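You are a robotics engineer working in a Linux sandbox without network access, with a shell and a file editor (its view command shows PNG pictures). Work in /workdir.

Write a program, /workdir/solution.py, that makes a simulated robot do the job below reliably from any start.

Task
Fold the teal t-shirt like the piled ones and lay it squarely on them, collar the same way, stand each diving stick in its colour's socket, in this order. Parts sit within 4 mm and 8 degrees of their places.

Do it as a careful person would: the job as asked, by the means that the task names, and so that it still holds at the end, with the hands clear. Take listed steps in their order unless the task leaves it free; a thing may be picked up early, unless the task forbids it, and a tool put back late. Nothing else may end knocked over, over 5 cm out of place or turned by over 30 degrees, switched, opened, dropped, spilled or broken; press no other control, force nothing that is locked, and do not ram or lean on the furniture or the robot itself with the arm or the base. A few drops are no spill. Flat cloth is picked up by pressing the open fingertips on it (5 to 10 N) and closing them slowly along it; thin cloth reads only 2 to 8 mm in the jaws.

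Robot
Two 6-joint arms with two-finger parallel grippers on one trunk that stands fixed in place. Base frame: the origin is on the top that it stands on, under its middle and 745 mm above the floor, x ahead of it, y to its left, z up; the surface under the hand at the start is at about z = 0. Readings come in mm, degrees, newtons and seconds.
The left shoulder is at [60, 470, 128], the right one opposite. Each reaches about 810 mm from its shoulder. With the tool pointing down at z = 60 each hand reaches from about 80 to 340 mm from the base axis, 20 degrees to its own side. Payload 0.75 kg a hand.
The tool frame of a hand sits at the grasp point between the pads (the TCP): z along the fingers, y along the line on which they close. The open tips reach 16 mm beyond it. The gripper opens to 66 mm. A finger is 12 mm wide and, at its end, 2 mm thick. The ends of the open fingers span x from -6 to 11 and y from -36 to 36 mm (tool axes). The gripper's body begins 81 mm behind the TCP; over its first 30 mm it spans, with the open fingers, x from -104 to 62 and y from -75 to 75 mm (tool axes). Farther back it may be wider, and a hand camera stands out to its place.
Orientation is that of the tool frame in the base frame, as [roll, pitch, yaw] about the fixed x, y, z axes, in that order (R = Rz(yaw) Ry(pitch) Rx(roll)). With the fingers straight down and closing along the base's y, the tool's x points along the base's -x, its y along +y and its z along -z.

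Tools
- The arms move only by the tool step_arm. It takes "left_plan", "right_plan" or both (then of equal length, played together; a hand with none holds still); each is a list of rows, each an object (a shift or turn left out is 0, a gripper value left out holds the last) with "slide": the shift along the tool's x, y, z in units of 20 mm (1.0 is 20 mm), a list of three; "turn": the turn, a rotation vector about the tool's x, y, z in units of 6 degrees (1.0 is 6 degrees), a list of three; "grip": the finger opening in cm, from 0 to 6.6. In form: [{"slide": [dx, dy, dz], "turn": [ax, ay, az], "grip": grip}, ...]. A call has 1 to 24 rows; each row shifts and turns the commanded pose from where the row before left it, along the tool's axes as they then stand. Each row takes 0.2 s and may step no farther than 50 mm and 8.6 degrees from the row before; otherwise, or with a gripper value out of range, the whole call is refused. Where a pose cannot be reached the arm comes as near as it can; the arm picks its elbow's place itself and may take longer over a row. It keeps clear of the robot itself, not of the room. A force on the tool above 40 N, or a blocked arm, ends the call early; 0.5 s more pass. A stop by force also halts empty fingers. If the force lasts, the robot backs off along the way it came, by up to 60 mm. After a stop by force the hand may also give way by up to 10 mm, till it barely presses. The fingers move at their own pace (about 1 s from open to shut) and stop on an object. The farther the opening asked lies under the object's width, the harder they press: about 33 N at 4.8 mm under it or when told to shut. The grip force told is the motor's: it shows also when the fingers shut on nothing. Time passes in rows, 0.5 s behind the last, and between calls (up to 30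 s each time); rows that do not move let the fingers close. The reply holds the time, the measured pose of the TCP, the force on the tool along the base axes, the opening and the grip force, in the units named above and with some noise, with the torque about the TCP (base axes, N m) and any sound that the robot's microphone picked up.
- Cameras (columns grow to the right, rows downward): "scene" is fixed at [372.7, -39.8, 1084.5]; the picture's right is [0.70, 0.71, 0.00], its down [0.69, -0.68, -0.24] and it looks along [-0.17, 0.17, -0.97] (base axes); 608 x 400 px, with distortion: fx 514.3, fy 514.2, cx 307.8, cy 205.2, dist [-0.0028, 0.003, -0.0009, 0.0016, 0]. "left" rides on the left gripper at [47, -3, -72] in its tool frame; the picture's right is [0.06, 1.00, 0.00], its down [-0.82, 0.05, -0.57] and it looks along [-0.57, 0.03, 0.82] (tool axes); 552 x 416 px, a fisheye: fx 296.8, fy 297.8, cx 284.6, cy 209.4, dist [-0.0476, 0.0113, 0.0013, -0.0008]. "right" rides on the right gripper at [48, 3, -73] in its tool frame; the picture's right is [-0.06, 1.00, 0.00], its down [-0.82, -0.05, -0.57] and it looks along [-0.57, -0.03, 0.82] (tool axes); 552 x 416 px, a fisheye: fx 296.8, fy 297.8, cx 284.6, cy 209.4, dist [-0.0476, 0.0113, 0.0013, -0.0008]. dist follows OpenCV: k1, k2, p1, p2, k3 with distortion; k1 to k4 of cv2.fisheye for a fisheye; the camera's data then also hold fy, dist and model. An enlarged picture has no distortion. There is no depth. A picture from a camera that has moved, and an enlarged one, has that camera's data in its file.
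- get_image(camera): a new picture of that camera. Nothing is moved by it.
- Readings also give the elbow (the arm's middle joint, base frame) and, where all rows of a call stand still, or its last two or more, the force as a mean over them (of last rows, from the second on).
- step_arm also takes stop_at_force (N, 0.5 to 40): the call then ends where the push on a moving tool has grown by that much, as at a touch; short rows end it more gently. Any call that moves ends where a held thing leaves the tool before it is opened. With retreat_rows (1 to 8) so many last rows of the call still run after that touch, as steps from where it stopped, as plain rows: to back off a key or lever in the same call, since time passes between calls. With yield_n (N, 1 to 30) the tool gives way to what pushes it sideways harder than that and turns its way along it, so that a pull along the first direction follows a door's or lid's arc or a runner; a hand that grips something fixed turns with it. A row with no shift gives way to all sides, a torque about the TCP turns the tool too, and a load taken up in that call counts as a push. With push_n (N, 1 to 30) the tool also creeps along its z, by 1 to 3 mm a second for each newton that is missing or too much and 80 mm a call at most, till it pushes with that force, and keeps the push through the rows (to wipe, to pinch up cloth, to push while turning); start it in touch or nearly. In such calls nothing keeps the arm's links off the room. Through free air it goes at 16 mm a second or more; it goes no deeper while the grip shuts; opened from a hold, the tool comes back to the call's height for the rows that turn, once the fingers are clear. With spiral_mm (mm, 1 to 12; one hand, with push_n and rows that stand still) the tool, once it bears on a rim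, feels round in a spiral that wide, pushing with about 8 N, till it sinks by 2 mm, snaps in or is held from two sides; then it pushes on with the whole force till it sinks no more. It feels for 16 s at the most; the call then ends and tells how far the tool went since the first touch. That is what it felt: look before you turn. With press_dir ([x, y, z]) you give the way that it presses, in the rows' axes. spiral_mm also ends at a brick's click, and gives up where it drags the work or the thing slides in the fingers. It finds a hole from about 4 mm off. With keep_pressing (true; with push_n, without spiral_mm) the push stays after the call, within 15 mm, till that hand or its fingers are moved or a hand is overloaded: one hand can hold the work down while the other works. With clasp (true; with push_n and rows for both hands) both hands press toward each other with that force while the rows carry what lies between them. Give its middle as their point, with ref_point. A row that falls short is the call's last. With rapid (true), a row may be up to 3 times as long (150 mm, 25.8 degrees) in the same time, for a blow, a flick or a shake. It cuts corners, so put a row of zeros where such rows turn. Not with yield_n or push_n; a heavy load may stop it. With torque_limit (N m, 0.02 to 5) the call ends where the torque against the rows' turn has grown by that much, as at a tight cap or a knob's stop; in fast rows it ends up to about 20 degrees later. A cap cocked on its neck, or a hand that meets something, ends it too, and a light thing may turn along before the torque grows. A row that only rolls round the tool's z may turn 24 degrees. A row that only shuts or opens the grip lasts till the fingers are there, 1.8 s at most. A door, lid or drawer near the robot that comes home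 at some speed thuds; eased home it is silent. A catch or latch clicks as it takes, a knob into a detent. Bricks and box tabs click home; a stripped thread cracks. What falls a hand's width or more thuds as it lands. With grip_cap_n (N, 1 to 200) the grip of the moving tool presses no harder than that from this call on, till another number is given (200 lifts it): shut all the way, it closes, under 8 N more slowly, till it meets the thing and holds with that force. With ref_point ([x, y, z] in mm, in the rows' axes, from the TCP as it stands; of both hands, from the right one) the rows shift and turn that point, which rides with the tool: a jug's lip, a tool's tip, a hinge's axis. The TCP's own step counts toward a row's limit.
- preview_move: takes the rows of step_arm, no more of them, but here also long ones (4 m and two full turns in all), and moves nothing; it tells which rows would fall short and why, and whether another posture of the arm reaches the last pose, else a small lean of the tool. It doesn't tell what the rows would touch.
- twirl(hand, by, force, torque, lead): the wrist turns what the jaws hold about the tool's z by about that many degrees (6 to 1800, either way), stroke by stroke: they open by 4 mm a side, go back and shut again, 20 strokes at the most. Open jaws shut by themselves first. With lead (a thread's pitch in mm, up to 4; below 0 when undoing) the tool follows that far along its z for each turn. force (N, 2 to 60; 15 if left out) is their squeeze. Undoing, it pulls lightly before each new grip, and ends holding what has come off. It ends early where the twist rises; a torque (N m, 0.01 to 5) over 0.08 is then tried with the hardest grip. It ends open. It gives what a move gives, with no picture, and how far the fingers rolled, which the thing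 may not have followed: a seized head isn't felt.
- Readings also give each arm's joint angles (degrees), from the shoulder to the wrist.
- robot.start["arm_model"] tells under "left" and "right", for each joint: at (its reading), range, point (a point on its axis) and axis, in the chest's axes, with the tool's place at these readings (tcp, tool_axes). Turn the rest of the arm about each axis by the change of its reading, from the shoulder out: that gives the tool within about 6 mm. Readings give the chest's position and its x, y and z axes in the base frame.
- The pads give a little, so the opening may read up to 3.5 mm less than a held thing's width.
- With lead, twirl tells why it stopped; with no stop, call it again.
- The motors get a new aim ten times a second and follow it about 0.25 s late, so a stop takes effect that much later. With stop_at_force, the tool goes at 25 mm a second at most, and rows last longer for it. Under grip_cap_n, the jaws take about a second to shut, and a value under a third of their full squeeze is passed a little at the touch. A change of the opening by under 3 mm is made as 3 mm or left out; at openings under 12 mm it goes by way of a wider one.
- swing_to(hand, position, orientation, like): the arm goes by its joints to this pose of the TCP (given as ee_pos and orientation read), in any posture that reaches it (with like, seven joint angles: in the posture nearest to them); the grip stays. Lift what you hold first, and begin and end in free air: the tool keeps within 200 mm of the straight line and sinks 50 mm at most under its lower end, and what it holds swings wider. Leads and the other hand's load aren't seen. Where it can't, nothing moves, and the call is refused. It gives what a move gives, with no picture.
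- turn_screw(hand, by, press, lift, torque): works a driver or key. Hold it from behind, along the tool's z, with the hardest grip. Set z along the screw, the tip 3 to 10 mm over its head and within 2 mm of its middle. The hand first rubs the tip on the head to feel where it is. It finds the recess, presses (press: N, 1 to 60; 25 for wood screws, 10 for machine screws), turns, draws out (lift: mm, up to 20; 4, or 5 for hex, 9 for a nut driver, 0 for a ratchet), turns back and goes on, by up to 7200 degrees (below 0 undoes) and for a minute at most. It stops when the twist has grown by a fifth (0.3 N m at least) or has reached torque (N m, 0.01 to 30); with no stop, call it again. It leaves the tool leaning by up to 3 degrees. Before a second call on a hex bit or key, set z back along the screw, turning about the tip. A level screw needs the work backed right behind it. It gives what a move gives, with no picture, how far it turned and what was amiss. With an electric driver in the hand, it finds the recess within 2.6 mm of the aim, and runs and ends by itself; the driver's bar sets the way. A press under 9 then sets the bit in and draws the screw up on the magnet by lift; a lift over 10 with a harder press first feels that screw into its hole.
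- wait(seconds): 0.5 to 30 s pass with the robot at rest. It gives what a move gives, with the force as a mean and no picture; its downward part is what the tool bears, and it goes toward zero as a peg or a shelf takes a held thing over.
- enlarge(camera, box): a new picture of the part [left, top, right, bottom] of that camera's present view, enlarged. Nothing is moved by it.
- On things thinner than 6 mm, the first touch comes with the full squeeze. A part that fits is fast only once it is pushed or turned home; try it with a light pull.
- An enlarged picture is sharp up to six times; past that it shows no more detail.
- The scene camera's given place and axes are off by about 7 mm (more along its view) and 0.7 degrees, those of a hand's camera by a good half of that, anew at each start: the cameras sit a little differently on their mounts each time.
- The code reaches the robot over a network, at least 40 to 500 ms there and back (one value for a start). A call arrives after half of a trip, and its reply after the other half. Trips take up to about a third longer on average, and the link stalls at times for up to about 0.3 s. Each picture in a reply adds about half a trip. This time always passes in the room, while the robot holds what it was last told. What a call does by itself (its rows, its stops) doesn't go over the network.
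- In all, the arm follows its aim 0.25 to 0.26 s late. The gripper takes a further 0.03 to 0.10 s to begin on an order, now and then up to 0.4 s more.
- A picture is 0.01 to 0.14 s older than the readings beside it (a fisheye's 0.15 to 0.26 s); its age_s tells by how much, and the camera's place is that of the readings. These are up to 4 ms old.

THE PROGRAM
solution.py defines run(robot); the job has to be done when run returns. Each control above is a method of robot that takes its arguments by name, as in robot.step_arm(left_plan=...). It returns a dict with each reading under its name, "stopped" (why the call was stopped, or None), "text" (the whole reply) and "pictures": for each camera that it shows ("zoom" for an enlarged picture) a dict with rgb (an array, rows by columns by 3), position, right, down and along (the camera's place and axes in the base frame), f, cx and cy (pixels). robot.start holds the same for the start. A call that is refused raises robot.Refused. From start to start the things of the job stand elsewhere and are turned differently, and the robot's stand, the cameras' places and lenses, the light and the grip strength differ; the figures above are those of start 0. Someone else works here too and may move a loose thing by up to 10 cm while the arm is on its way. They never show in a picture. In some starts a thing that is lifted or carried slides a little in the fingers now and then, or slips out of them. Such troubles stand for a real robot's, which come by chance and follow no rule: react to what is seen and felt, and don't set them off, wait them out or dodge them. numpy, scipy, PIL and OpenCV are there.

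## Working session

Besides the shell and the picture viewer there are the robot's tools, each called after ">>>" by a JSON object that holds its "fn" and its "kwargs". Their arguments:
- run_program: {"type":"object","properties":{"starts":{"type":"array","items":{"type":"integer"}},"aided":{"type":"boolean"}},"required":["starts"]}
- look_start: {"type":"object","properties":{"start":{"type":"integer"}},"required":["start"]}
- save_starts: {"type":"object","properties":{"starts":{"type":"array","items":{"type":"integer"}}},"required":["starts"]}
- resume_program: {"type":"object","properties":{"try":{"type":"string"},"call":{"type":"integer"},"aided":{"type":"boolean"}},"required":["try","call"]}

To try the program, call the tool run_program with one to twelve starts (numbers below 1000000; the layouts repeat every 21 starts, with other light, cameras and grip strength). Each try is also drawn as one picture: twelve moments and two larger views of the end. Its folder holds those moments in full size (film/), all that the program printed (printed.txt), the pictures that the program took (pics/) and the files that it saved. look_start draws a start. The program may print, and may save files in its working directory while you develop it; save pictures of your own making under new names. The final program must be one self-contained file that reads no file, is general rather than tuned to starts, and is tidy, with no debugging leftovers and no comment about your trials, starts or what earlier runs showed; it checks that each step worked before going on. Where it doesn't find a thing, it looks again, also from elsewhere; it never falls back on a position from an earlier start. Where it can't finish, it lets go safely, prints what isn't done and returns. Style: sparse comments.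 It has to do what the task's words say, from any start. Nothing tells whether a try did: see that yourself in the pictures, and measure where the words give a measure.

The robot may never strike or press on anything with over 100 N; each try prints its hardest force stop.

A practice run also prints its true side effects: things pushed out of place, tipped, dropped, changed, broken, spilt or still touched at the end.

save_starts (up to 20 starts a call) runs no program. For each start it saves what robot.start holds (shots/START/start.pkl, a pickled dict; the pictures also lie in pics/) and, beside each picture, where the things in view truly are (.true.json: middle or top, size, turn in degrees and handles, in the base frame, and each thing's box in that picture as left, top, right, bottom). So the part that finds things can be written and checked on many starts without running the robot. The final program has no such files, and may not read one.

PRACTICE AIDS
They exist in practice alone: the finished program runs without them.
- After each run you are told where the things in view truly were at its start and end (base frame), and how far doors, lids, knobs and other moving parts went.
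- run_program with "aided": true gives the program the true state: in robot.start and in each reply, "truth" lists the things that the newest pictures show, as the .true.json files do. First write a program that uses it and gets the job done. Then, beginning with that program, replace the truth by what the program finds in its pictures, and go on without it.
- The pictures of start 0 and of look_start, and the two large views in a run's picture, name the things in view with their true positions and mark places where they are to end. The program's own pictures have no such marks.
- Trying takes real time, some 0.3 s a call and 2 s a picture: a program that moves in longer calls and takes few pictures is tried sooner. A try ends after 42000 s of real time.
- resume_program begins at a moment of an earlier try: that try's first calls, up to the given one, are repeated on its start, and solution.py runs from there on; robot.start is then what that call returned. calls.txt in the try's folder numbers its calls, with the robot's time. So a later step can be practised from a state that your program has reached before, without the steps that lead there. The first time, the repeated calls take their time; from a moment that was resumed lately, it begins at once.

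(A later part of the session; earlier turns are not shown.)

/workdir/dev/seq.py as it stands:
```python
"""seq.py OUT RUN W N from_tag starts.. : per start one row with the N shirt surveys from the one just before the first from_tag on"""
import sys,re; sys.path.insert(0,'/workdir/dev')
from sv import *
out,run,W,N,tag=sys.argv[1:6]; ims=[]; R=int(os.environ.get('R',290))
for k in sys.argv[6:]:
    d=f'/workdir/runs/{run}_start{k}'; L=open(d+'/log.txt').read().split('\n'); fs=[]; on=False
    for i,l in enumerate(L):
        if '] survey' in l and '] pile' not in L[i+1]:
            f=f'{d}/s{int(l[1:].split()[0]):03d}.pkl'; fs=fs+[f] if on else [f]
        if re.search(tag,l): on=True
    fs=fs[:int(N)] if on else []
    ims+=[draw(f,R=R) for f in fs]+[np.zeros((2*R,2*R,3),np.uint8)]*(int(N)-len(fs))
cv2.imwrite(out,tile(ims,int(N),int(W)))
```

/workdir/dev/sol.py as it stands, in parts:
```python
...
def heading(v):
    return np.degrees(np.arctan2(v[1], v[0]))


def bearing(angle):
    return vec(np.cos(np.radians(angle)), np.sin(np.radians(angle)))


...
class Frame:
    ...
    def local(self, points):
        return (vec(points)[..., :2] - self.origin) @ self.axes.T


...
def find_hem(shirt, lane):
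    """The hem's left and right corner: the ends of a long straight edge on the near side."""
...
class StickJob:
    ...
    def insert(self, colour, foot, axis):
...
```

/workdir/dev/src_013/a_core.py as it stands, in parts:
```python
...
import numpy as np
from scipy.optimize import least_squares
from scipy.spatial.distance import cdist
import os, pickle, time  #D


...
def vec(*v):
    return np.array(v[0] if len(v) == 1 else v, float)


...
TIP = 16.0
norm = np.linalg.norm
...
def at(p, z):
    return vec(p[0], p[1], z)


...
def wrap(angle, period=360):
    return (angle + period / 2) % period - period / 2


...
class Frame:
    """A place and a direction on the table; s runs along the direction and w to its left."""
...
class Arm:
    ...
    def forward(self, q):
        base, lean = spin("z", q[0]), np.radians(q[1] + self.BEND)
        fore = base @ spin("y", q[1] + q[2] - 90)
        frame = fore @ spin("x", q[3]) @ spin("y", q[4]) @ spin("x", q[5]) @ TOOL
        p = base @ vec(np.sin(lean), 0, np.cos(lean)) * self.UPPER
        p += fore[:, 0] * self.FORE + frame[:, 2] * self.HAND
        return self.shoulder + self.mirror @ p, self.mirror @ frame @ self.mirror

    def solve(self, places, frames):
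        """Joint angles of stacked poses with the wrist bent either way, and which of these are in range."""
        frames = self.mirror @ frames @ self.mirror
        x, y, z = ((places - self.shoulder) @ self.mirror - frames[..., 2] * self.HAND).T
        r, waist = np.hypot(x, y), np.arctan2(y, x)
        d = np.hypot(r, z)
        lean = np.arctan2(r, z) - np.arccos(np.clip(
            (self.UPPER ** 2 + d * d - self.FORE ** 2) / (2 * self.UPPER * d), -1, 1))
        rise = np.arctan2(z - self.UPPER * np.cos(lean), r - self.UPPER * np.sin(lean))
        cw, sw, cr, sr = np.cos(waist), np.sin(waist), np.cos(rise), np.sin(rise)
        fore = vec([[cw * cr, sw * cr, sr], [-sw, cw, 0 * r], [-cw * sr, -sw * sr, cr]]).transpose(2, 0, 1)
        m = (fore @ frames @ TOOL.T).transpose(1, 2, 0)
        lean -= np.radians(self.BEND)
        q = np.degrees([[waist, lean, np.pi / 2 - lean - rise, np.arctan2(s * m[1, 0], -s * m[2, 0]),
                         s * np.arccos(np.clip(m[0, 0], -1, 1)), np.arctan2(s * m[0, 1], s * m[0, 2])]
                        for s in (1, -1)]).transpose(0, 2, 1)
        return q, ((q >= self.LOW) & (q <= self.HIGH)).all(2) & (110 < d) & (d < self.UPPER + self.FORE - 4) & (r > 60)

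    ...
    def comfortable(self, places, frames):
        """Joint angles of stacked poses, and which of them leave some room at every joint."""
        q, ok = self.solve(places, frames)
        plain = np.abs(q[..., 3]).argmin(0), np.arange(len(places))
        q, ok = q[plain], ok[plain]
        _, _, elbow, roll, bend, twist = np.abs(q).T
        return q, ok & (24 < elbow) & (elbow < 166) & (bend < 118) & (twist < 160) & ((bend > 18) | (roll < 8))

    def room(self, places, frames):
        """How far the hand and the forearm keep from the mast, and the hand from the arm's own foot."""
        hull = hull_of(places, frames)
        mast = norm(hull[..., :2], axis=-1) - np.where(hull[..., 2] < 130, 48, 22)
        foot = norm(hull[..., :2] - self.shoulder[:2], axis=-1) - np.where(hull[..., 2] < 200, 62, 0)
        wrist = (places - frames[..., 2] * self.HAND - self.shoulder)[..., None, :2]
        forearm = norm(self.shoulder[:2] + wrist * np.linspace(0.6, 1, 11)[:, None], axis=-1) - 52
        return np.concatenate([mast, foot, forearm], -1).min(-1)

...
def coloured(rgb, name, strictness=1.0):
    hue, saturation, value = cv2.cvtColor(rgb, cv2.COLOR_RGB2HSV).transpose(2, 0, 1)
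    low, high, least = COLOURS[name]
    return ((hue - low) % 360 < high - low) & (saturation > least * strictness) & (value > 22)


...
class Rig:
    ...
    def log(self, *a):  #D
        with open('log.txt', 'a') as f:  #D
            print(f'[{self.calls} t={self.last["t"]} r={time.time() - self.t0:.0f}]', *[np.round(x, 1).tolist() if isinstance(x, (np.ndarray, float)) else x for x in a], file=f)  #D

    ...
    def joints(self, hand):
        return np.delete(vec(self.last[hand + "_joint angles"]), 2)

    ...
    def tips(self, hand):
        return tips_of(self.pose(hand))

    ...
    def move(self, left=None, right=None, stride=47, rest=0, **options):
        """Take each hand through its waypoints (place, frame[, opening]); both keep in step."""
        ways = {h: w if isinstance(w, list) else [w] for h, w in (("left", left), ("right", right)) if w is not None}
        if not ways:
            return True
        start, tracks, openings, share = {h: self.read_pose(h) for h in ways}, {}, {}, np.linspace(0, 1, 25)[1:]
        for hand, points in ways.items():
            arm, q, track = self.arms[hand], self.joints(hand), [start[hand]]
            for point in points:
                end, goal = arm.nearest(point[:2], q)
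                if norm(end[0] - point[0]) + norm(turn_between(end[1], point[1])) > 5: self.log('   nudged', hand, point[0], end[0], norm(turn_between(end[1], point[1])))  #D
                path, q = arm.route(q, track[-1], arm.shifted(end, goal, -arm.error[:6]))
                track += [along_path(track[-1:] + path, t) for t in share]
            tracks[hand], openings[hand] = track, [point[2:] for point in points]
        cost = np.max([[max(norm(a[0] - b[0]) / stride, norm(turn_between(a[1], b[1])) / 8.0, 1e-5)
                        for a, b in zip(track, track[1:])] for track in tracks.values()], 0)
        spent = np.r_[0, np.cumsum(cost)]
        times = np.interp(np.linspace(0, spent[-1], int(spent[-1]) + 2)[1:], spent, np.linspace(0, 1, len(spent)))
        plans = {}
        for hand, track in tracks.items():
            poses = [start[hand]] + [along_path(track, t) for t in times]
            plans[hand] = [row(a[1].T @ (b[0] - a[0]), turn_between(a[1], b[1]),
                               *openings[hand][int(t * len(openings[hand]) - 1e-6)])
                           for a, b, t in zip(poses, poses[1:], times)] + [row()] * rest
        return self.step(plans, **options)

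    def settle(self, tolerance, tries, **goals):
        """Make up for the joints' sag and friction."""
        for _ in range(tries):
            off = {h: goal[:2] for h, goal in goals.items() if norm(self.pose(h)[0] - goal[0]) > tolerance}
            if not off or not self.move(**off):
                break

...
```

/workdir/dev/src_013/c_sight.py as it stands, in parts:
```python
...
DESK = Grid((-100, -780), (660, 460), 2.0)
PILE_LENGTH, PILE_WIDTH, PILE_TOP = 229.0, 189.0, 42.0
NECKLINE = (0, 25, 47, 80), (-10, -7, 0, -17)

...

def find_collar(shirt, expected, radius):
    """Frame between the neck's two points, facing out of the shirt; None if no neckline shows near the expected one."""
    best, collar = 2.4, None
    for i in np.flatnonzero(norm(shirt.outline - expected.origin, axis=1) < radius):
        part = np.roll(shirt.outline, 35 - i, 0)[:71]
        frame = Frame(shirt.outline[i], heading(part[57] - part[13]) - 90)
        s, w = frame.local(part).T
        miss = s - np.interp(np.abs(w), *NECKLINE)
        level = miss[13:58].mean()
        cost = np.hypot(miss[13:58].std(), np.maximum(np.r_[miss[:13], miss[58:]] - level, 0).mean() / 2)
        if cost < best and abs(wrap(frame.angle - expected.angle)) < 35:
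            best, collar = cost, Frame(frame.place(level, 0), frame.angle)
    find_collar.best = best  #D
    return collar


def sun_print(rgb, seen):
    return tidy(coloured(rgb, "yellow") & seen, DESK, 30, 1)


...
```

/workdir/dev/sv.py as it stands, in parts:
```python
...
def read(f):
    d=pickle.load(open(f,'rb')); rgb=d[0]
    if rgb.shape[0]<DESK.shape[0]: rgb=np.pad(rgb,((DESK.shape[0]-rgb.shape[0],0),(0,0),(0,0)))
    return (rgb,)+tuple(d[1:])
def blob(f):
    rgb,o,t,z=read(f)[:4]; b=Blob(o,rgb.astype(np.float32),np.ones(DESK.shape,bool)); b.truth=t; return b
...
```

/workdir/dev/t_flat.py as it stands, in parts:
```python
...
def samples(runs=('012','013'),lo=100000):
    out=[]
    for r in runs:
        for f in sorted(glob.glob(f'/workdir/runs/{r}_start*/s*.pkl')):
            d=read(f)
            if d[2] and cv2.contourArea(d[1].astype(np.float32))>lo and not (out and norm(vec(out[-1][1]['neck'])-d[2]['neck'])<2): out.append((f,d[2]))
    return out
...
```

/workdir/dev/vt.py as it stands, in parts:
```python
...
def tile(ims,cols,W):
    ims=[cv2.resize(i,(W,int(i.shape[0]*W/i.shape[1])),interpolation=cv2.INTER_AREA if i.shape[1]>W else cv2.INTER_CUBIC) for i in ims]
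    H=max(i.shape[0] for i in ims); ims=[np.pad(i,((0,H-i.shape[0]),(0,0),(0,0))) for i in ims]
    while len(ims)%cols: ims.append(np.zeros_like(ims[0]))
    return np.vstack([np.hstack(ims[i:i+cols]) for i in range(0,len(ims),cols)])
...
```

```bash
cd /workdir/dev; R=300 python seq.py /tmp/a.png 013 285 7 DIAGONAL 77 80 82 73; for k in 77 80; do grep "DRAW\|DIAG\|HEM\|UPSET\|carried\|FETCH\|STOP\|shut" ../runs/013_start$k/log.txt | cut -c1-150 | head -30; echo; done
```

```text
[45 t=73.7 r=214] DRAW OUT [470.6, -435.2] -49.7 [np.float64(0.0), np.float64(0.0)] [np.float64(-0.098), np.float64(-0.182)]
[49 t=81.5 r=301] shut r:[453, -422, 3] F[5, 0, 10] w4.0 g17.5 
[50 t=85.5 r=454] carried r:[359, -554, 487] F[4, -1, 6] w3.2 g33.4 
[51 t=89.6 r=625] carried r:[387, -141, 16] F[-8, -8, 1] w3.2 g32.9 
[57 t=96.8 r=742] DIAGONAL [401.9, -120.7] [348.6, -552.9] 396.3
[63 t=108.1 r=895] shut l:[392, -151, 7] F[8, -14, 9] w2.9 g14.5 
[64 t=110.5 r=1011] shut r:[349, -538, 4] F[3, -1, 6] w3.6 g10.4 
[65 t=115.2 r=1190] carried l:[257, 43, 316] F[6, -16, 10] w2.5 g14.6 r:[-4, -258, 335] F[3, -6, -8] w3.2 g9.0 
[66 t=118.2 r=1281] carried l:[453, -123, 39] F[-12, 15, 2] w2.5 g14.5 r:[196, -416, 25] F[1, 2, 4] w3.2 g9.3 
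[76 t=130.3 r=1417] HEM [58.7, -188.9] [220.9, -443.7] 302.0 half 136.0
[82 t=141.7 r=1523] shut l:[82, -201, 8] F[2, -15, 10] w2.9 g32.9 
[83 t=142.5 r=1546] shut r:[209, -421, 30] F[0, -1, 4] w32.0 g0.1 
[84 t=143.5 r=1575] shut again r:[209, -420, 30] F[-1, 0, 4] w0.0 g25.9 
[88 t=148.4 r=1707] shut r:[212, -409, 33] F[0, -1, 6] w46.4 g0.0 
[89 t=149.9 r=1747] shut again r:[212, -409, 34] F[1, 2, -2] w0.0 g25.6 
[93 t=154.0 r=1865] shut r:[209, -401, 50] F[1, -1, 6] w60.5 g0.2 
[94 t=155.0 r=1894] shut again r:[209, -400, 50] F[6, 0, -2] w2.2 g0.1 
[96 t=161.5 r=2039] carried l:[546, -51, 440] F[-1, 2, 3] w2.5 g31.6 r:[550, -315, 445] F[-14, -3, -16] w0.0 g26.0 
[102 t=174.3 r=2286] UPSET the shirt slipped out of the fingers
[109 t=184.7 r=2341] DRAW OUT [318.3, -103.2] 143.7 [np.float64(0.0), np.float64(0.0)] [np.float64(-0.197), np.float64(-0.229)]
[113 t=192.7 r=2468] shut r:[334, -112, 4] F[3, 6, 11] w8.3 g14.9 
[115 t=199.6 r=2686] carried r:[362, -554, 487] F[-4, -1, -6] w5.8 g21.0 
[116 t=203.4 r=2803] carried r:[391, -142, 19] F[-6, -8, 2] w5.8 g20.9 
[122 t=210.7 r=2904] DIAGONAL [389.9, -123.9] [303.0, -479.3] 335.1
[128 t=221.8 r=3002] shut l:[382, -152, 7] F[8, -15, 10] w7.2 g16.8 
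[129 t=224.2 r=3090] shut r:[311, -466, 4] F[-4, 0, 10] w7.6 g27.4 
[130 t=228.5 r=3297] carried l:[213, -6, 316] F[5, -20, 12] w6.8 g15.6 r:[-2, -257, 332] F[2, -5, -8] w7.2 g25.9 
[131 t=231.6 r=3462] carried l:[416, -170, 37] F[-9, 13, 2] w6.5 g14.1 r:[197, -417, 25] F[1, 2, 6] w7.2 g25.5 
[139 t=241.8 r=3573] DRAW OUT [282.9, -78.4] 88.6 [np.float64(0.0), np.float64(0.0)] [np.float64(-0.108), np.float64(-0.156)]
[143 t=247.8 r=3655] shut r:[289, -101, 1] F[1, 0, 9] w4.0 g18.8 

[48 t=97.9 r=300] DRAW OUT [396.8, -162.6] -46.9 [np.float64(0.0), np.float64(0.0)] [np.float64(-0.109), np.float64(-0.133)]
[52 t=108.5 r=445] shut r:[376, -147, 0] F[1, 2, 9] w4.1 g15.5 
[53 t=113.0 r=629] carried r:[354, -558, 485] F[0, -1, 0] w3.3 g32.9 
[54 t=117.5 r=824] carried r:[375, -142, 16] F[-6, -8, 2] w3.3 g33.0 
[60 t=125.6 r=911] DIAGONAL [390.0, -118.0] [270.5, -528.8] 394.1
[66 t=138.9 r=1081] shut l:[384, -137, 3] F[6, -7, 10] w3.0 g9.7 
[67 t=141.6 r=1200] shut r:[278, -516, 2] F[3, -2, 11] w3.7 g11.8 
[68 t=146.3 r=1338] carried l:[208, 46, 320] F[4, -15, 9] w3.0 g9.4 r:[-17, -274, 331] F[3, -4, -6] w3.7 g11.7 
[69 t=149.5 r=1417] carried l:[429, -97, 31] F[-14, 18, 0] w3.0 g9.5 r:[190, -419, 28] F[1, 1, 4] w3.7 g11.6 
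[79 t=164.4 r=1791] AIDED HEM
[79 t=164.4 r=1791] HEM [66.9, -281.3] [165.9, -442.0] 188.7 half 127.0
[85 t=178.7 r=2122] shut l:[80, -287, 7] F[0, -5, 10] w3.7 g7.1 
[86 t=181.5 r=2200] shut r:[168, -430, 4] F[0, 0, 6] w0.7 g23.0 
[90 t=188.2 r=2378] shut r:[176, -424, 4] F[-1, -2, 4] w1.9 g33.0 
[91 t=193.7 r=2507] STOP l:[327, -40, 303] F[-7, 10, -8] w0.0 g25.7 r:[324, -286, 328] F[1, -1, 0] w1.9 g32.8 stopped in row 18 (left hand): the held 
[91 t=193.7 r=2507] carried l:[327, -40, 303] F[-7, 10, -8] w0.0 g25.7 r:[324, -286, 328] F[1, -1, 0] w1.9 g32.8 stopped in row 18 (left hand): the he
[98 t=211.5 r=2837] UPSET the shirt slipped out of the fingers
[105 t=222.4 r=2882] DRAW OUT [279.4, -47.8] 158.0 [np.float64(0.0), np.float64(0.0)] [np.float64(-0.053), np.float64(-0.111)]
[109 t=232.5 r=2983] shut r:[306, -48, 0] F[0, -1, 10] w5.2 g22.1 
[111 t=239.9 r=3187] carried r:[349, -551, 488] F[-2, 0, -9] w4.4 g19.9 
[112 t=244.3 r=3285] carried r:[384, -146, 16] F[-6, -7, 2] w4.4 g20.1 
[118 t=252.3 r=3376] DIAGONAL [395.5, -101.5] [333.5, -543.2] 411.9
[124 t=266.1 r=3497] shut l:[386, -125, 4] F[5, -8, 10] w3.3 g5.8 
[125 t=269.4 r=3589] shut r:[334, -521, 2] F[-4, 2, 7] w3.7 g10.9 
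[126 t=274.3 r=3699] carried l:[222, 63, 320] F[6, -14, 9] w3.0 g4.9 r:[-15, -275, 329] F[3, -5, -7] w3.7 g11.1 
[127 t=277.5 r=3770] carried l:[436, -87, 35] F[-14, 19, -1] w3.0 g5.0 r:[193, -417, 28] F[1, 2, 4] w3.7 g11.1 
[137 t=292.4 r=4138] DRAW OUT [454.3, -72.5] 33.5 [np.float64(0.0), np.float64(0.36)] [np.float64(-0.001), np.float64(-0.037)]
[141 t=300.4 r=4296] shut r:[432, -85, -2] F[2, 0, 9] w4.4 g16.7 
[142 t=305.3 r=4414] carried r:[349, -556, 480] F[0, -1, -4] w3.7 g32.8 
[143 t=309.6 r=4507] carried r:[383, -143, 19] F[-6, -8, 0] w3.3 g33.2 
```

View /tmp/a.png

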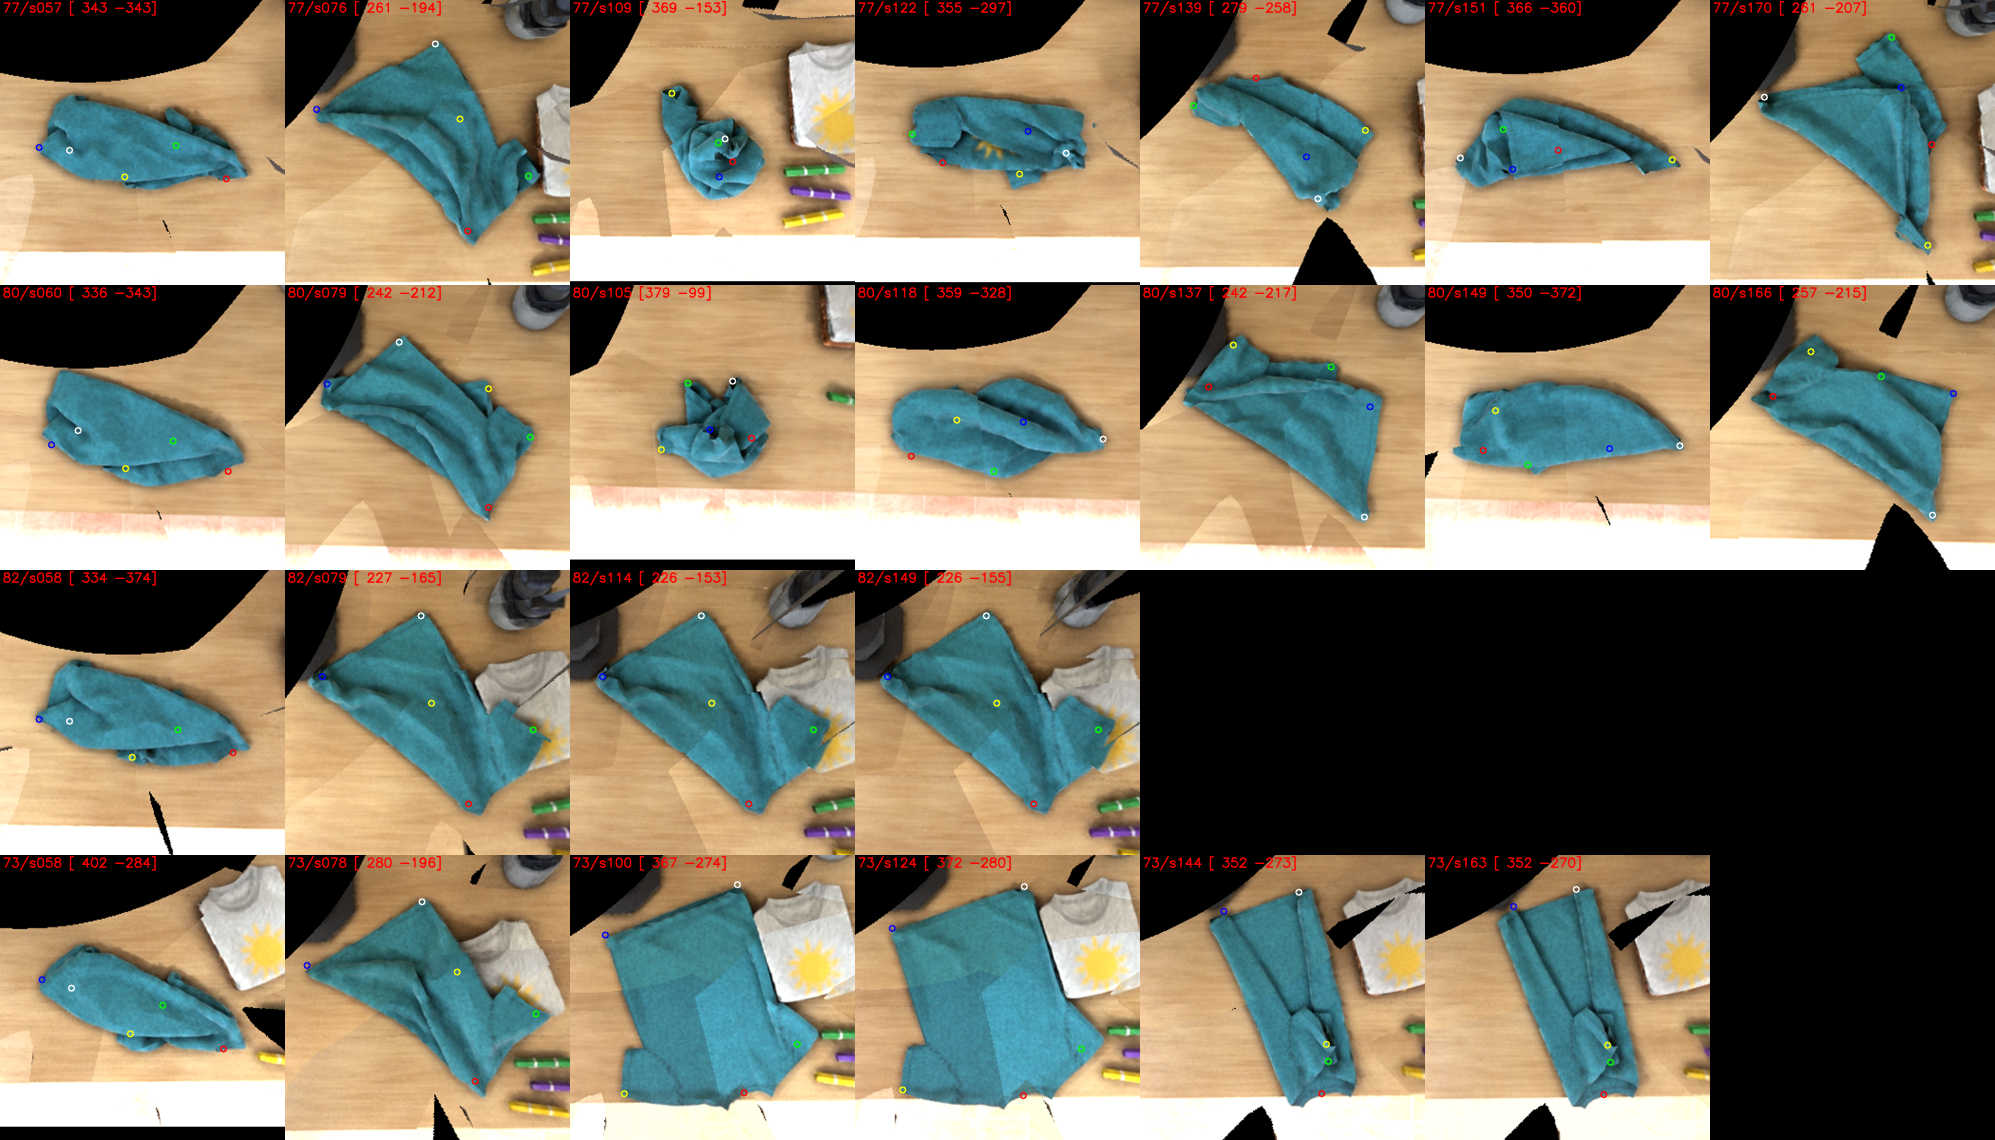

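```bash
cd /workdir/runs/013_start65; python -c "
import cv2,pickle,numpy as np
a=cv2.imread('film.png'); print(a.shape)
b=cv2.imread('film/11_702s.png'); print(b.shape)
h=a.shape[0]; cv2.imwrite('/tmp/a.png',cv2.resize(a[int(h*0.6):],None,fx=1.3,fy=1.3,interpolation=cv2.INTER_CUBIC))
"
```

```text
(1000, 1280, 3)
(400, 640, 3)
```

View /tmp/a.png

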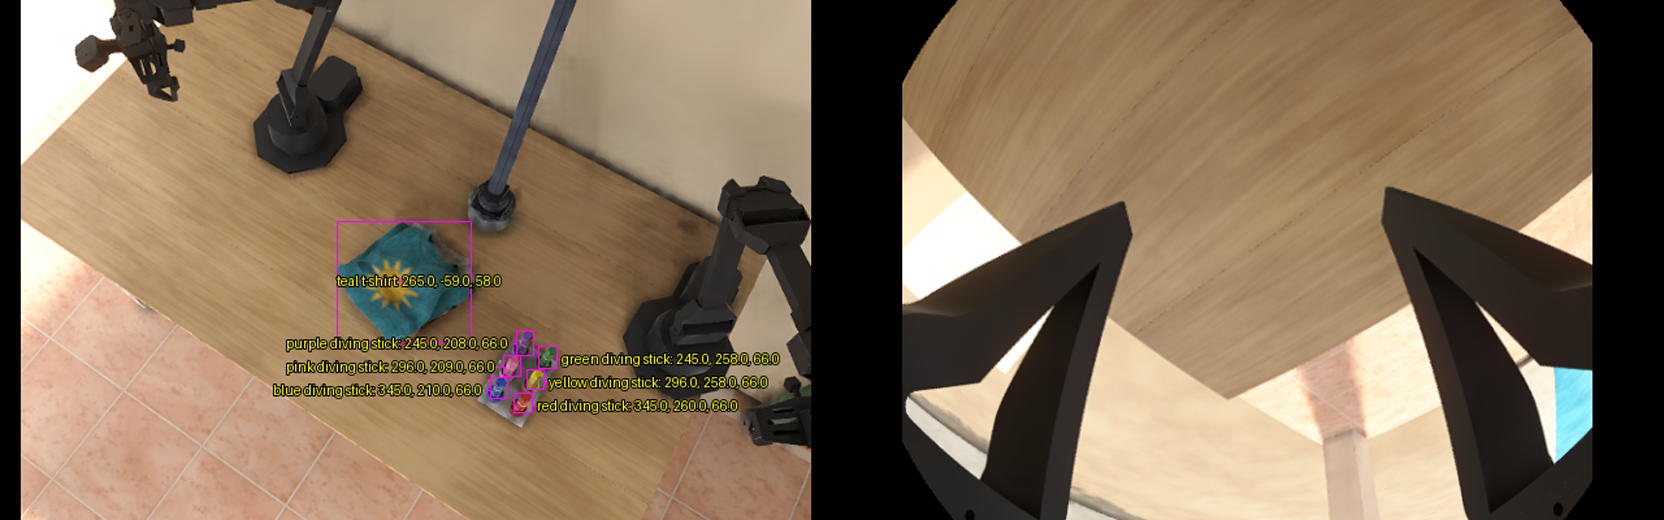

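```bash
cd /workdir/dev
python - <<'EOF'
import re
p='src/a_core.py'; s=open(p).read()
s=s.replace("from scipy.spatial.distance import cdist\n","from scipy.spatial.distance import cdist\nfrom scipy.spatial.transform import Rotation\n")
s=s.replace("(d < self.UPPER + self.FORE - 4)","(d < self.UPPER + self.FORE - 9)")
s=s.replace("ok & (24 < elbow) & (elbow < 166)","ok & (elbow < 166)")
s=s.replace('''        wrist = (places - frames[..., 2] * self.HAND - self.shoulder)[..., None, :2]
''','''        tips, body = ((places + frames[..., 2] * z - at(self.shoulder, 0))[..., None, :] for z in (TIP, -100))
        spare = np.minimum(norm(body[..., :2], axis=-1) - 170 - np.minimum(norm((tips - body)[..., :2], axis=-1) / 2, 27),
                           norm(tips[..., :2], axis=-1) - 145)
        low = 8 + 2 * spare + 3 * np.maximum(body[..., 2] - 190, 0)
        wrist = (places - frames[..., 2] * self.HAND - self.shoulder)[..., None, :2]
''')
s=s.replace("np.concatenate([mast, foot, forearm], -1)","np.concatenate([mast, foot, low, forearm], -1)")
s=s.replace('''        if not ways:
            return True
''','''        if not ways:
            return True
        for hand in ways:
            self.unlock(hand)
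''')
s=s.replace('''    def settle(self''','''    def unlock(self, hand):
        """An elbow that has snapped straight only comes free in a move by the joints."""
        arm, q = self.arms[hand], self.joints(hand)
        if q[2] < arm.BEND + 3:
            self.log('UNLOCK', hand, q)  #D
            q[1:3] = q[1] - 35, 55
            place, frame = arm.forward(q)
            self.last = self.robot.swing_to(hand=hand, position=place.tolist(), like=np.insert(q, 2, 0).tolist(),
                                            orientation=Rotation.from_matrix(frame).as_euler("xyz", True).tolist())

    def settle(self''')
open(p,'w').write(s)

p='src/c_sight.py'; s=open(p).read()
s=s.replace("NECKLINE = (0, 25, 47, 80), (-10, -7, 0, -17)","NECKLINE = (0, 20, 35, 49, 60, 150), (0, 2, 8, 17, 8, -36)\nNECK_DEPTH, NECK_POINT = 17.0, 49.0")
a=s.index("def find_collar"); b=s.index("def sun_print")
s=s[:a]+'''def find_collar(shirt, span, limit, near=None, radius=0.0, turn=0.0):
    """Frame between the neck's two points, facing out of the shirt; None if the outline has no such shape.

    The neckline and the shoulders are matched as far as span to either side, anywhere or close to the frame near.
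    """
    w = np.r_[2:62:4, 66:span:8]
    shape = np.tile(np.interp(w, *NECKLINE), 2) + 1j * np.r_[w, -w]
    ring = shirt.outline @ (1, 1j)
    outward = np.angle((np.roll(ring, -25) - np.roll(ring, 25)) / 1j, deg=True)
    i, twist, out = np.mgrid[:len(ring), -12:13:2, -3:4:3].reshape(3, -1)
    angles = outward[i] + twist
    ways = np.exp(1j * np.radians(angles))
    middles = ring[i] + ways * out
    allowed = np.ones(len(i), bool) if near is None else (
        (abs(middles + ways * NECK_DEPTH - complex(*near.origin)) < radius) & (abs(wrap(angles - near.angle)) < turn))
    points = (middles[allowed, None] + ways[allowed, None] * shape - complex(*DESK.low)) / DESK.step
    costs = np.minimum(np.abs(map_coordinates(shirt.depths, [points.real, points.imag], order=1, cval=8)), 8).mean(1)
    find_collar.best = costs.min(initial=np.inf)  #D
    if costs.min(initial=np.inf) > limit:
        return None
    best = np.flatnonzero(allowed)[costs.argmin()]
    origin = middles[best] + ways[best] * NECK_DEPTH
    return Frame((origin.real, origin.imag), angles[best])


'''+s[b:]
open(p,'w').write(s)
p='src/a_core.py'; s=open(p).read()
s=s.replace("from scipy.optimize","from scipy.ndimage import map_coordinates\nfrom scipy.optimize")
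open(p,'w').write(s)
EOF
python build.py; cat > t_col.py <<'EOF'
import sys,glob; sys.path.insert(0,'/workdir/dev')
from sv import *
rows=[];last=None
for f in sorted(glob.glob('/workdir/runs/01[23]_start*/s*.pkl')):
    d=read(f)
    if not d[2]: continue
    b=blob(f); t=d[2]
    if coloured(b.rgb,'teal')[b.mask].mean()<0.5: continue
    if last is not None and norm(last-b.middle)<2: continue
    last=b.middle; r=[]
    for span in (75,110,150):
        t0=time.time(); c=find_collar(b,span,9); r+=[find_collar.best,norm(c.origin-vec(t['neck'][:2]))<38]
    rows.append((f[-18:-4],b.area,*r))
print(len(rows),time.time()-t0)
for k,span in enumerate((75,110,150)):
    print(span,'true',np.sort([r[2+2*k] for r in rows if r[3+2*k]]).round(1).tolist()); print('  false',np.sort([r[2+2*k] for r in rows if not r[3+2*k]]).round(1)[:45].tolist())
pickle.dump(rows,open('/tmp/col.pkl','wb'))
EOF
python t_col.py
```

```text
170 0.07009053230285645
75 true [1.399999976158142, 1.399999976158142, 1.7000000476837158, 1.7999999523162842, 1.899999976158142, 1.899999976158142, 1.899999976158142, 2.0, 2.0, 2.0, 2.0, 2.0, 2.0, 2.0, 2.0999999046325684, 2.0999999046325684, 2.200000047683716, 2.299999952316284, 2.299999952316284, 2.299999952316284, 2.4000000953674316, 2.5, 2.5, 2.5999999046325684, 2.5999999046325684, 2.5999999046325684, 2.5999999046325684, 2.700000047683716, 2.700000047683716, 2.799999952316284, 2.799999952316284, 2.9000000953674316, 2.9000000953674316, 3.0, 3.0, 3.0999999046325684, 3.0999999046325684, 3.0999999046325684, 3.5, 3.5999999046325684]
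  false [2.4000000953674316, 2.4000000953674316, 2.4000000953674316, 2.4000000953674316, 2.5, 2.5, 2.5, 2.5, 2.5, 2.5, 2.5, 2.5999999046325684, 2.5999999046325684, 2.5999999046325684, 2.5999999046325684, 2.5999999046325684, 2.5999999046325684, 2.5999999046325684, 2.5999999046325684, 2.700000047683716, 2.700000047683716, 2.700000047683716, 2.700000047683716, 2.700000047683716, 2.700000047683716, 2.700000047683716, 2.700000047683716, 2.700000047683716, 2.700000047683716, 2.700000047683716, 2.700000047683716, 2.700000047683716, 2.700000047683716, 2.700000047683716, 2.700000047683716, 2.700000047683716, 2.700000047683716, 2.700000047683716, 2.700000047683716, 2.700000047683716, 2.799999952316284, 2.799999952316284, 2.799999952316284, 2.799999952316284, 2.799999952316284]
110 true [1.5, 1.600000023841858, 1.899999976158142, 1.899999976158142, 2.0, 2.0, 2.0, 2.200000047683716, 2.200000047683716, 2.200000047683716, 2.299999952316284, 2.299999952316284, 2.4000000953674316, 2.5999999046325684, 2.5999999046325684, 2.5999999046325684, 2.700000047683716, 2.700000047683716, 2.700000047683716, 2.700000047683716, 2.799999952316284, 2.799999952316284, 3.0999999046325684, 3.0999999046325684, 3.0999999046325684, 3.200000047683716, 3.200000047683716, 3.200000047683716, 3.200000047683716, 3.200000047683716, 3.299999952316284, 3.4000000953674316, 3.4000000953674316, 3.5, 3.5, 3.5, 3.5, 3.5999999046325684, 3.700000047683716, 3.799999952316284, 3.799999952316284, 3.799999952316284, 3.9000000953674316, 3.9000000953674316, 4.199999809265137]
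  false [2.799999952316284, 2.799999952316284, 3.0, 3.0999999046325684, 3.0999999046325684, 3.0999999046325684, 3.0999999046325684, 3.0999999046325684, 3.200000047683716, 3.200000047683716, 3.200000047683716, 3.200000047683716, 3.200000047683716, 3.299999952316284, 3.299999952316284, 3.299999952316284, 3.299999952316284, 3.299999952316284, 3.299999952316284, 3.299999952316284, 3.299999952316284, 3.299999952316284, 3.299999952316284, 3.299999952316284, 3.299999952316284, 3.4000000953674316, 3.4000000953674316, 3.4000000953674316, 3.4000000953674316, 3.4000000953674316, 3.4000000953674316, 3.4000000953674316, 3.4000000953674316, 3.4000000953674316, 3.5, 3.5, 3.5, 3.5, 3.5, 3.5, 3.5, 3.5, 3.5, 3.5, 3.5]
150 true [1.7000000476837158, 2.0, 2.0999999046325684, 2.0999999046325684, 2.0999999046325684, 2.200000047683716, 2.200000047683716, 2.200000047683716, 2.299999952316284, 2.4000000953674316, 2.5, 2.5, 2.700000047683716, 2.799999952316284, 2.9000000953674316, 2.9000000953674316, 2.9000000953674316, 3.0, 3.0, 3.0999999046325684, 3.200000047683716, 3.700000047683716, 3.700000047683716, 3.700000047683716, 3.700000047683716, 3.700000047683716, 3.799999952316284, 3.799999952316284, 3.799999952316284, 4.0, 4.0, 4.099999904632568, 4.099999904632568, 4.099999904632568, 4.099999904632568, 4.199999809265137, 4.199999809265137, 4.199999809265137, 4.199999809265137, 4.300000190734863, 4.400000095367432, 4.5, 4.599999904632568]
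  false [3.299999952316284, 3.5, 3.5, 3.5, 3.5, 3.5999999046325684, 3.5999999046325684, 3.5999999046325684, 3.5999999046325684, 3.700000047683716, 3.700000047683716, 3.700000047683716, 3.700000047683716, 3.799999952316284, 3.9000000953674316, 3.9000000953674316, 4.0, 4.0, 4.0, 4.0, 4.0, 4.0, 4.0, 4.0, 4.0, 4.0, 4.099999904632568, 4.099999904632568, 4.099999904632568, 4.099999904632568, 4.099999904632568, 4.099999904632568, 4.099999904632568, 4.099999904632568, 4.099999904632568, 4.099999904632568, 4.099999904632568, 4.199999809265137, 4.199999809265137, 4.199999809265137, 4.199999809265137, 4.199999809265137, 4.199999809265137, 4.199999809265137, 4.199999809265137]
```

```bash
cd /workdir/dev; cat > t_col2.py <<'EOF'
from t_flat import *
from t_tpl import edge_of
for f,t in samples():
    b=blob(f); c=vec(t['own_corners'])[:,:2]; n=vec(t['neck'][:2]); m=(c[0]+c[1])/2; sq=heading(c[1]-c[0])-90
    F=find_collar(b,150,9,Frame(m+bearing(sq)*415,sq),75,18)
    print(f[-12:-4],'%.1f'%find_collar.best,F and (F.local(n).round().astype(int).tolist(),round(wrap(F.angle-heading(F.origin-m))),round(norm(F.origin-m))),end=' | ')
print()
for k,ss in ((65,(139,158,173)),(72,(142,)),(73,(144,163)),(66,(116,138,149,164)),(69,(143,162,174)),(81,(117,137,151))):
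    for s in ss:
        b=blob(f'/workdir/runs/013_start{k}/s{s:03d}.pkl'); n=vec(b.truth['neck'][:2]); a=heading(n-b.middle)
        F=find_collar(b,75,9,Frame(n+bearing(a)*12,a),35,30); print(k,s,'%.1f'%find_collar.best,F and F.local(n).round().astype(int).tolist(),F and round(F.angle),end=' | ')
EOF
python t_col2.py
```

```text
t47/s098 4.8 ([-45, 113], -11, 374) | t49/s101 4.1 ([-26, -101], -1, 401) | t53/s097 3.0 ([-18, -5], -4, 408) | t57/s090 2.4 ([-10, -8], -4, 413) | t59/s087 4.1 ([-25, 109], -3, 394) | t59/s114 4.8 ([-34, 126], -4, 378) | t64/s100 2.9 ([-4, 2], -3, 412) | t65/s098 4.2 ([-5, 13], -4, 423) | t65/s120 4.2 ([-5, 7], -3, 426) | t65/s139 3.3 ([-11, 15], -5, 421) | t66/s098 2.1 ([-6, 5], -6, 400) | t66/s116 4.9 ([-23, 108], -15, 354) | t69/s099 2.0 ([-21, 4], -5, 413) | t69/s121 1.7 ([-21, 7], -3, 407) | t72/s100 2.3 ([-13, 11], -2, 421) | t72/s121 2.2 ([-17, 7], -3, 408) | t72/s142 2.5 ([-15, 6], -1, 408) | t73/s100 2.5 ([-17, -3], -3, 431) | t73/s124 3.0 ([-15, 0], -5, 433) | t75/s102 2.2 ([-13, 0], -3, 422) | t75/s126 2.7 ([-12, 4], -4, 426) | t75/s225 2.8 ([-11, 0], -2, 416) | t79/s101 3.1 ([-15, -1], -3, 407) | t81/s097 2.2 ([-12, -6], -2, 424) | t81/s117 5.3 ([-94, 215], -17, 341) | 
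65 139 2.2 [-11, 7] 10 | 65 158 2.0 [-10, 5] 12 | 65 173 2.0 [-9, 5] 14 | 72 142 2.0 [-18, 4] 18 | 73 144 2.0 [-18, -4] 14 | 73 163 1.8 [-18, -5] 15 | 66 116 2.1 [-8, 5] -13 | 66 138 4.7 [-6, -11] -25 | 66 149 4.8 [-7, -13] -24 | 66 164 3.1 [-6, -10] -24 | 69 143 4.8 [-17, -28] -8 | 69 162 4.8 [-17, -27] -10 | 69 174 4.8 [-17, -29] -10 | 81 117 2.0 [-13, -3] 16 | 81 137 5.5 [-17, -28] -3 | 81 151 5.4 [-18, -15] 4 | 
```

```bash
cd /workdir/dev; cat > t_col2.py <<'EOF'
from t_flat import *
for f,t in samples():
    b=blob(f); hem=find_hem(b,Frame((170,-330),15))
    if hem is None: print(f[-12:-4],'nohem'); continue
    n=vec(t['neck'][:2]); m=(hem[0]+hem[1])/2; sq=heading(hem[0]-hem[1])-90
    F=find_collar(b,150,9,Frame(m+bearing(sq)*415,sq),75,18)
    if F: ax=heading(F.origin-m); print(f[-12:-4],'%.1f'%find_collar.best,F.local(n).round().astype(int).tolist(),'col',round(wrap(F.angle-ax)),'sq',round(wrap(sq-ax)),'len',round(norm(F.origin-m)),'cen',Frame(F.origin,ax).local(b.middle).round(),round(b.area/1000),'hem',round(norm(hem[0]-hem[1])))
EOF
python t_col2.py
```

```text
t47/s098 nohem
t49/s101 3.2 [-12, 9] col -2 sq 10 len 404 cen [-202.   23.] 122 hem 280
t53/s097 3.0 [-18, -5] col -4 sq -3 len 404 cen [-207.   11.] 125 hem 278
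t57/s090 2.4 [-10, -8] col -1 sq -6 len 409 cen [-212.   -4.] 134 hem 306
t59/s087 4.1 [-25, 109] col 0 sq 5 len 408 cen [-216.   29.] 123 hem 298
t59/s114 nohem
t64/s100 2.9 [-4, 2] col -1 sq -2 len 424 cen [-213.   12.] 134 hem 271
t65/s098 4.2 [-5, 13] col -5 sq -2 len 428 cen [-217.   -3.] 134 hem 286
t65/s120 4.2 [-5, 7] col -4 sq -1 len 428 cen [-219.   -7.] 136 hem 298
t65/s139 nohem
t66/s098 2.1 [-6, 5] col -6 sq 4 len 405 cen [-204.   21.] 127 hem 290
t66/s116 nohem
t69/s099 2.0 [-21, 4] col -4 sq 1 len 404 cen [-208.    0.] 134 hem 307
t69/s121 1.7 [-21, 7] col -2 sq -2 len 400 cen [-204.   -3.] 130 hem 306
t72/s100 2.3 [-13, 11] col 0 sq -4 len 408 cen [-208.   -1.] 128 hem 297
t72/s121 nohem
t72/s142 nohem
t73/s100 2.5 [-17, -3] col -3 sq -1 len 424 cen [-216.  -11.] 134 hem 294
t73/s124 3.0 [-15, 0] col -4 sq -2 len 423 cen [-217.   -8.] 138 hem 296
t75/s102 2.2 [-13, 0] col -2 sq -3 len 421 cen [-215.   -7.] 134 hem 289
t75/s126 2.7 [-12, 4] col -3 sq -2 len 415 cen [-217.   -7.] 136 hem 313
t75/s225 2.8 [-11, 0] col -1 sq -3 len 410 cen [-215.  -12.] 134 hem 306
t79/s101 nohem
t81/s097 2.2 [-12, -6] col -2 sq 3 len 422 cen [-212.    4.] 142 hem 302
t81/s117 5.3 [-94, 215] col 13 sq 0 len 399 cen [-235.   31.] 125 hem 274
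```

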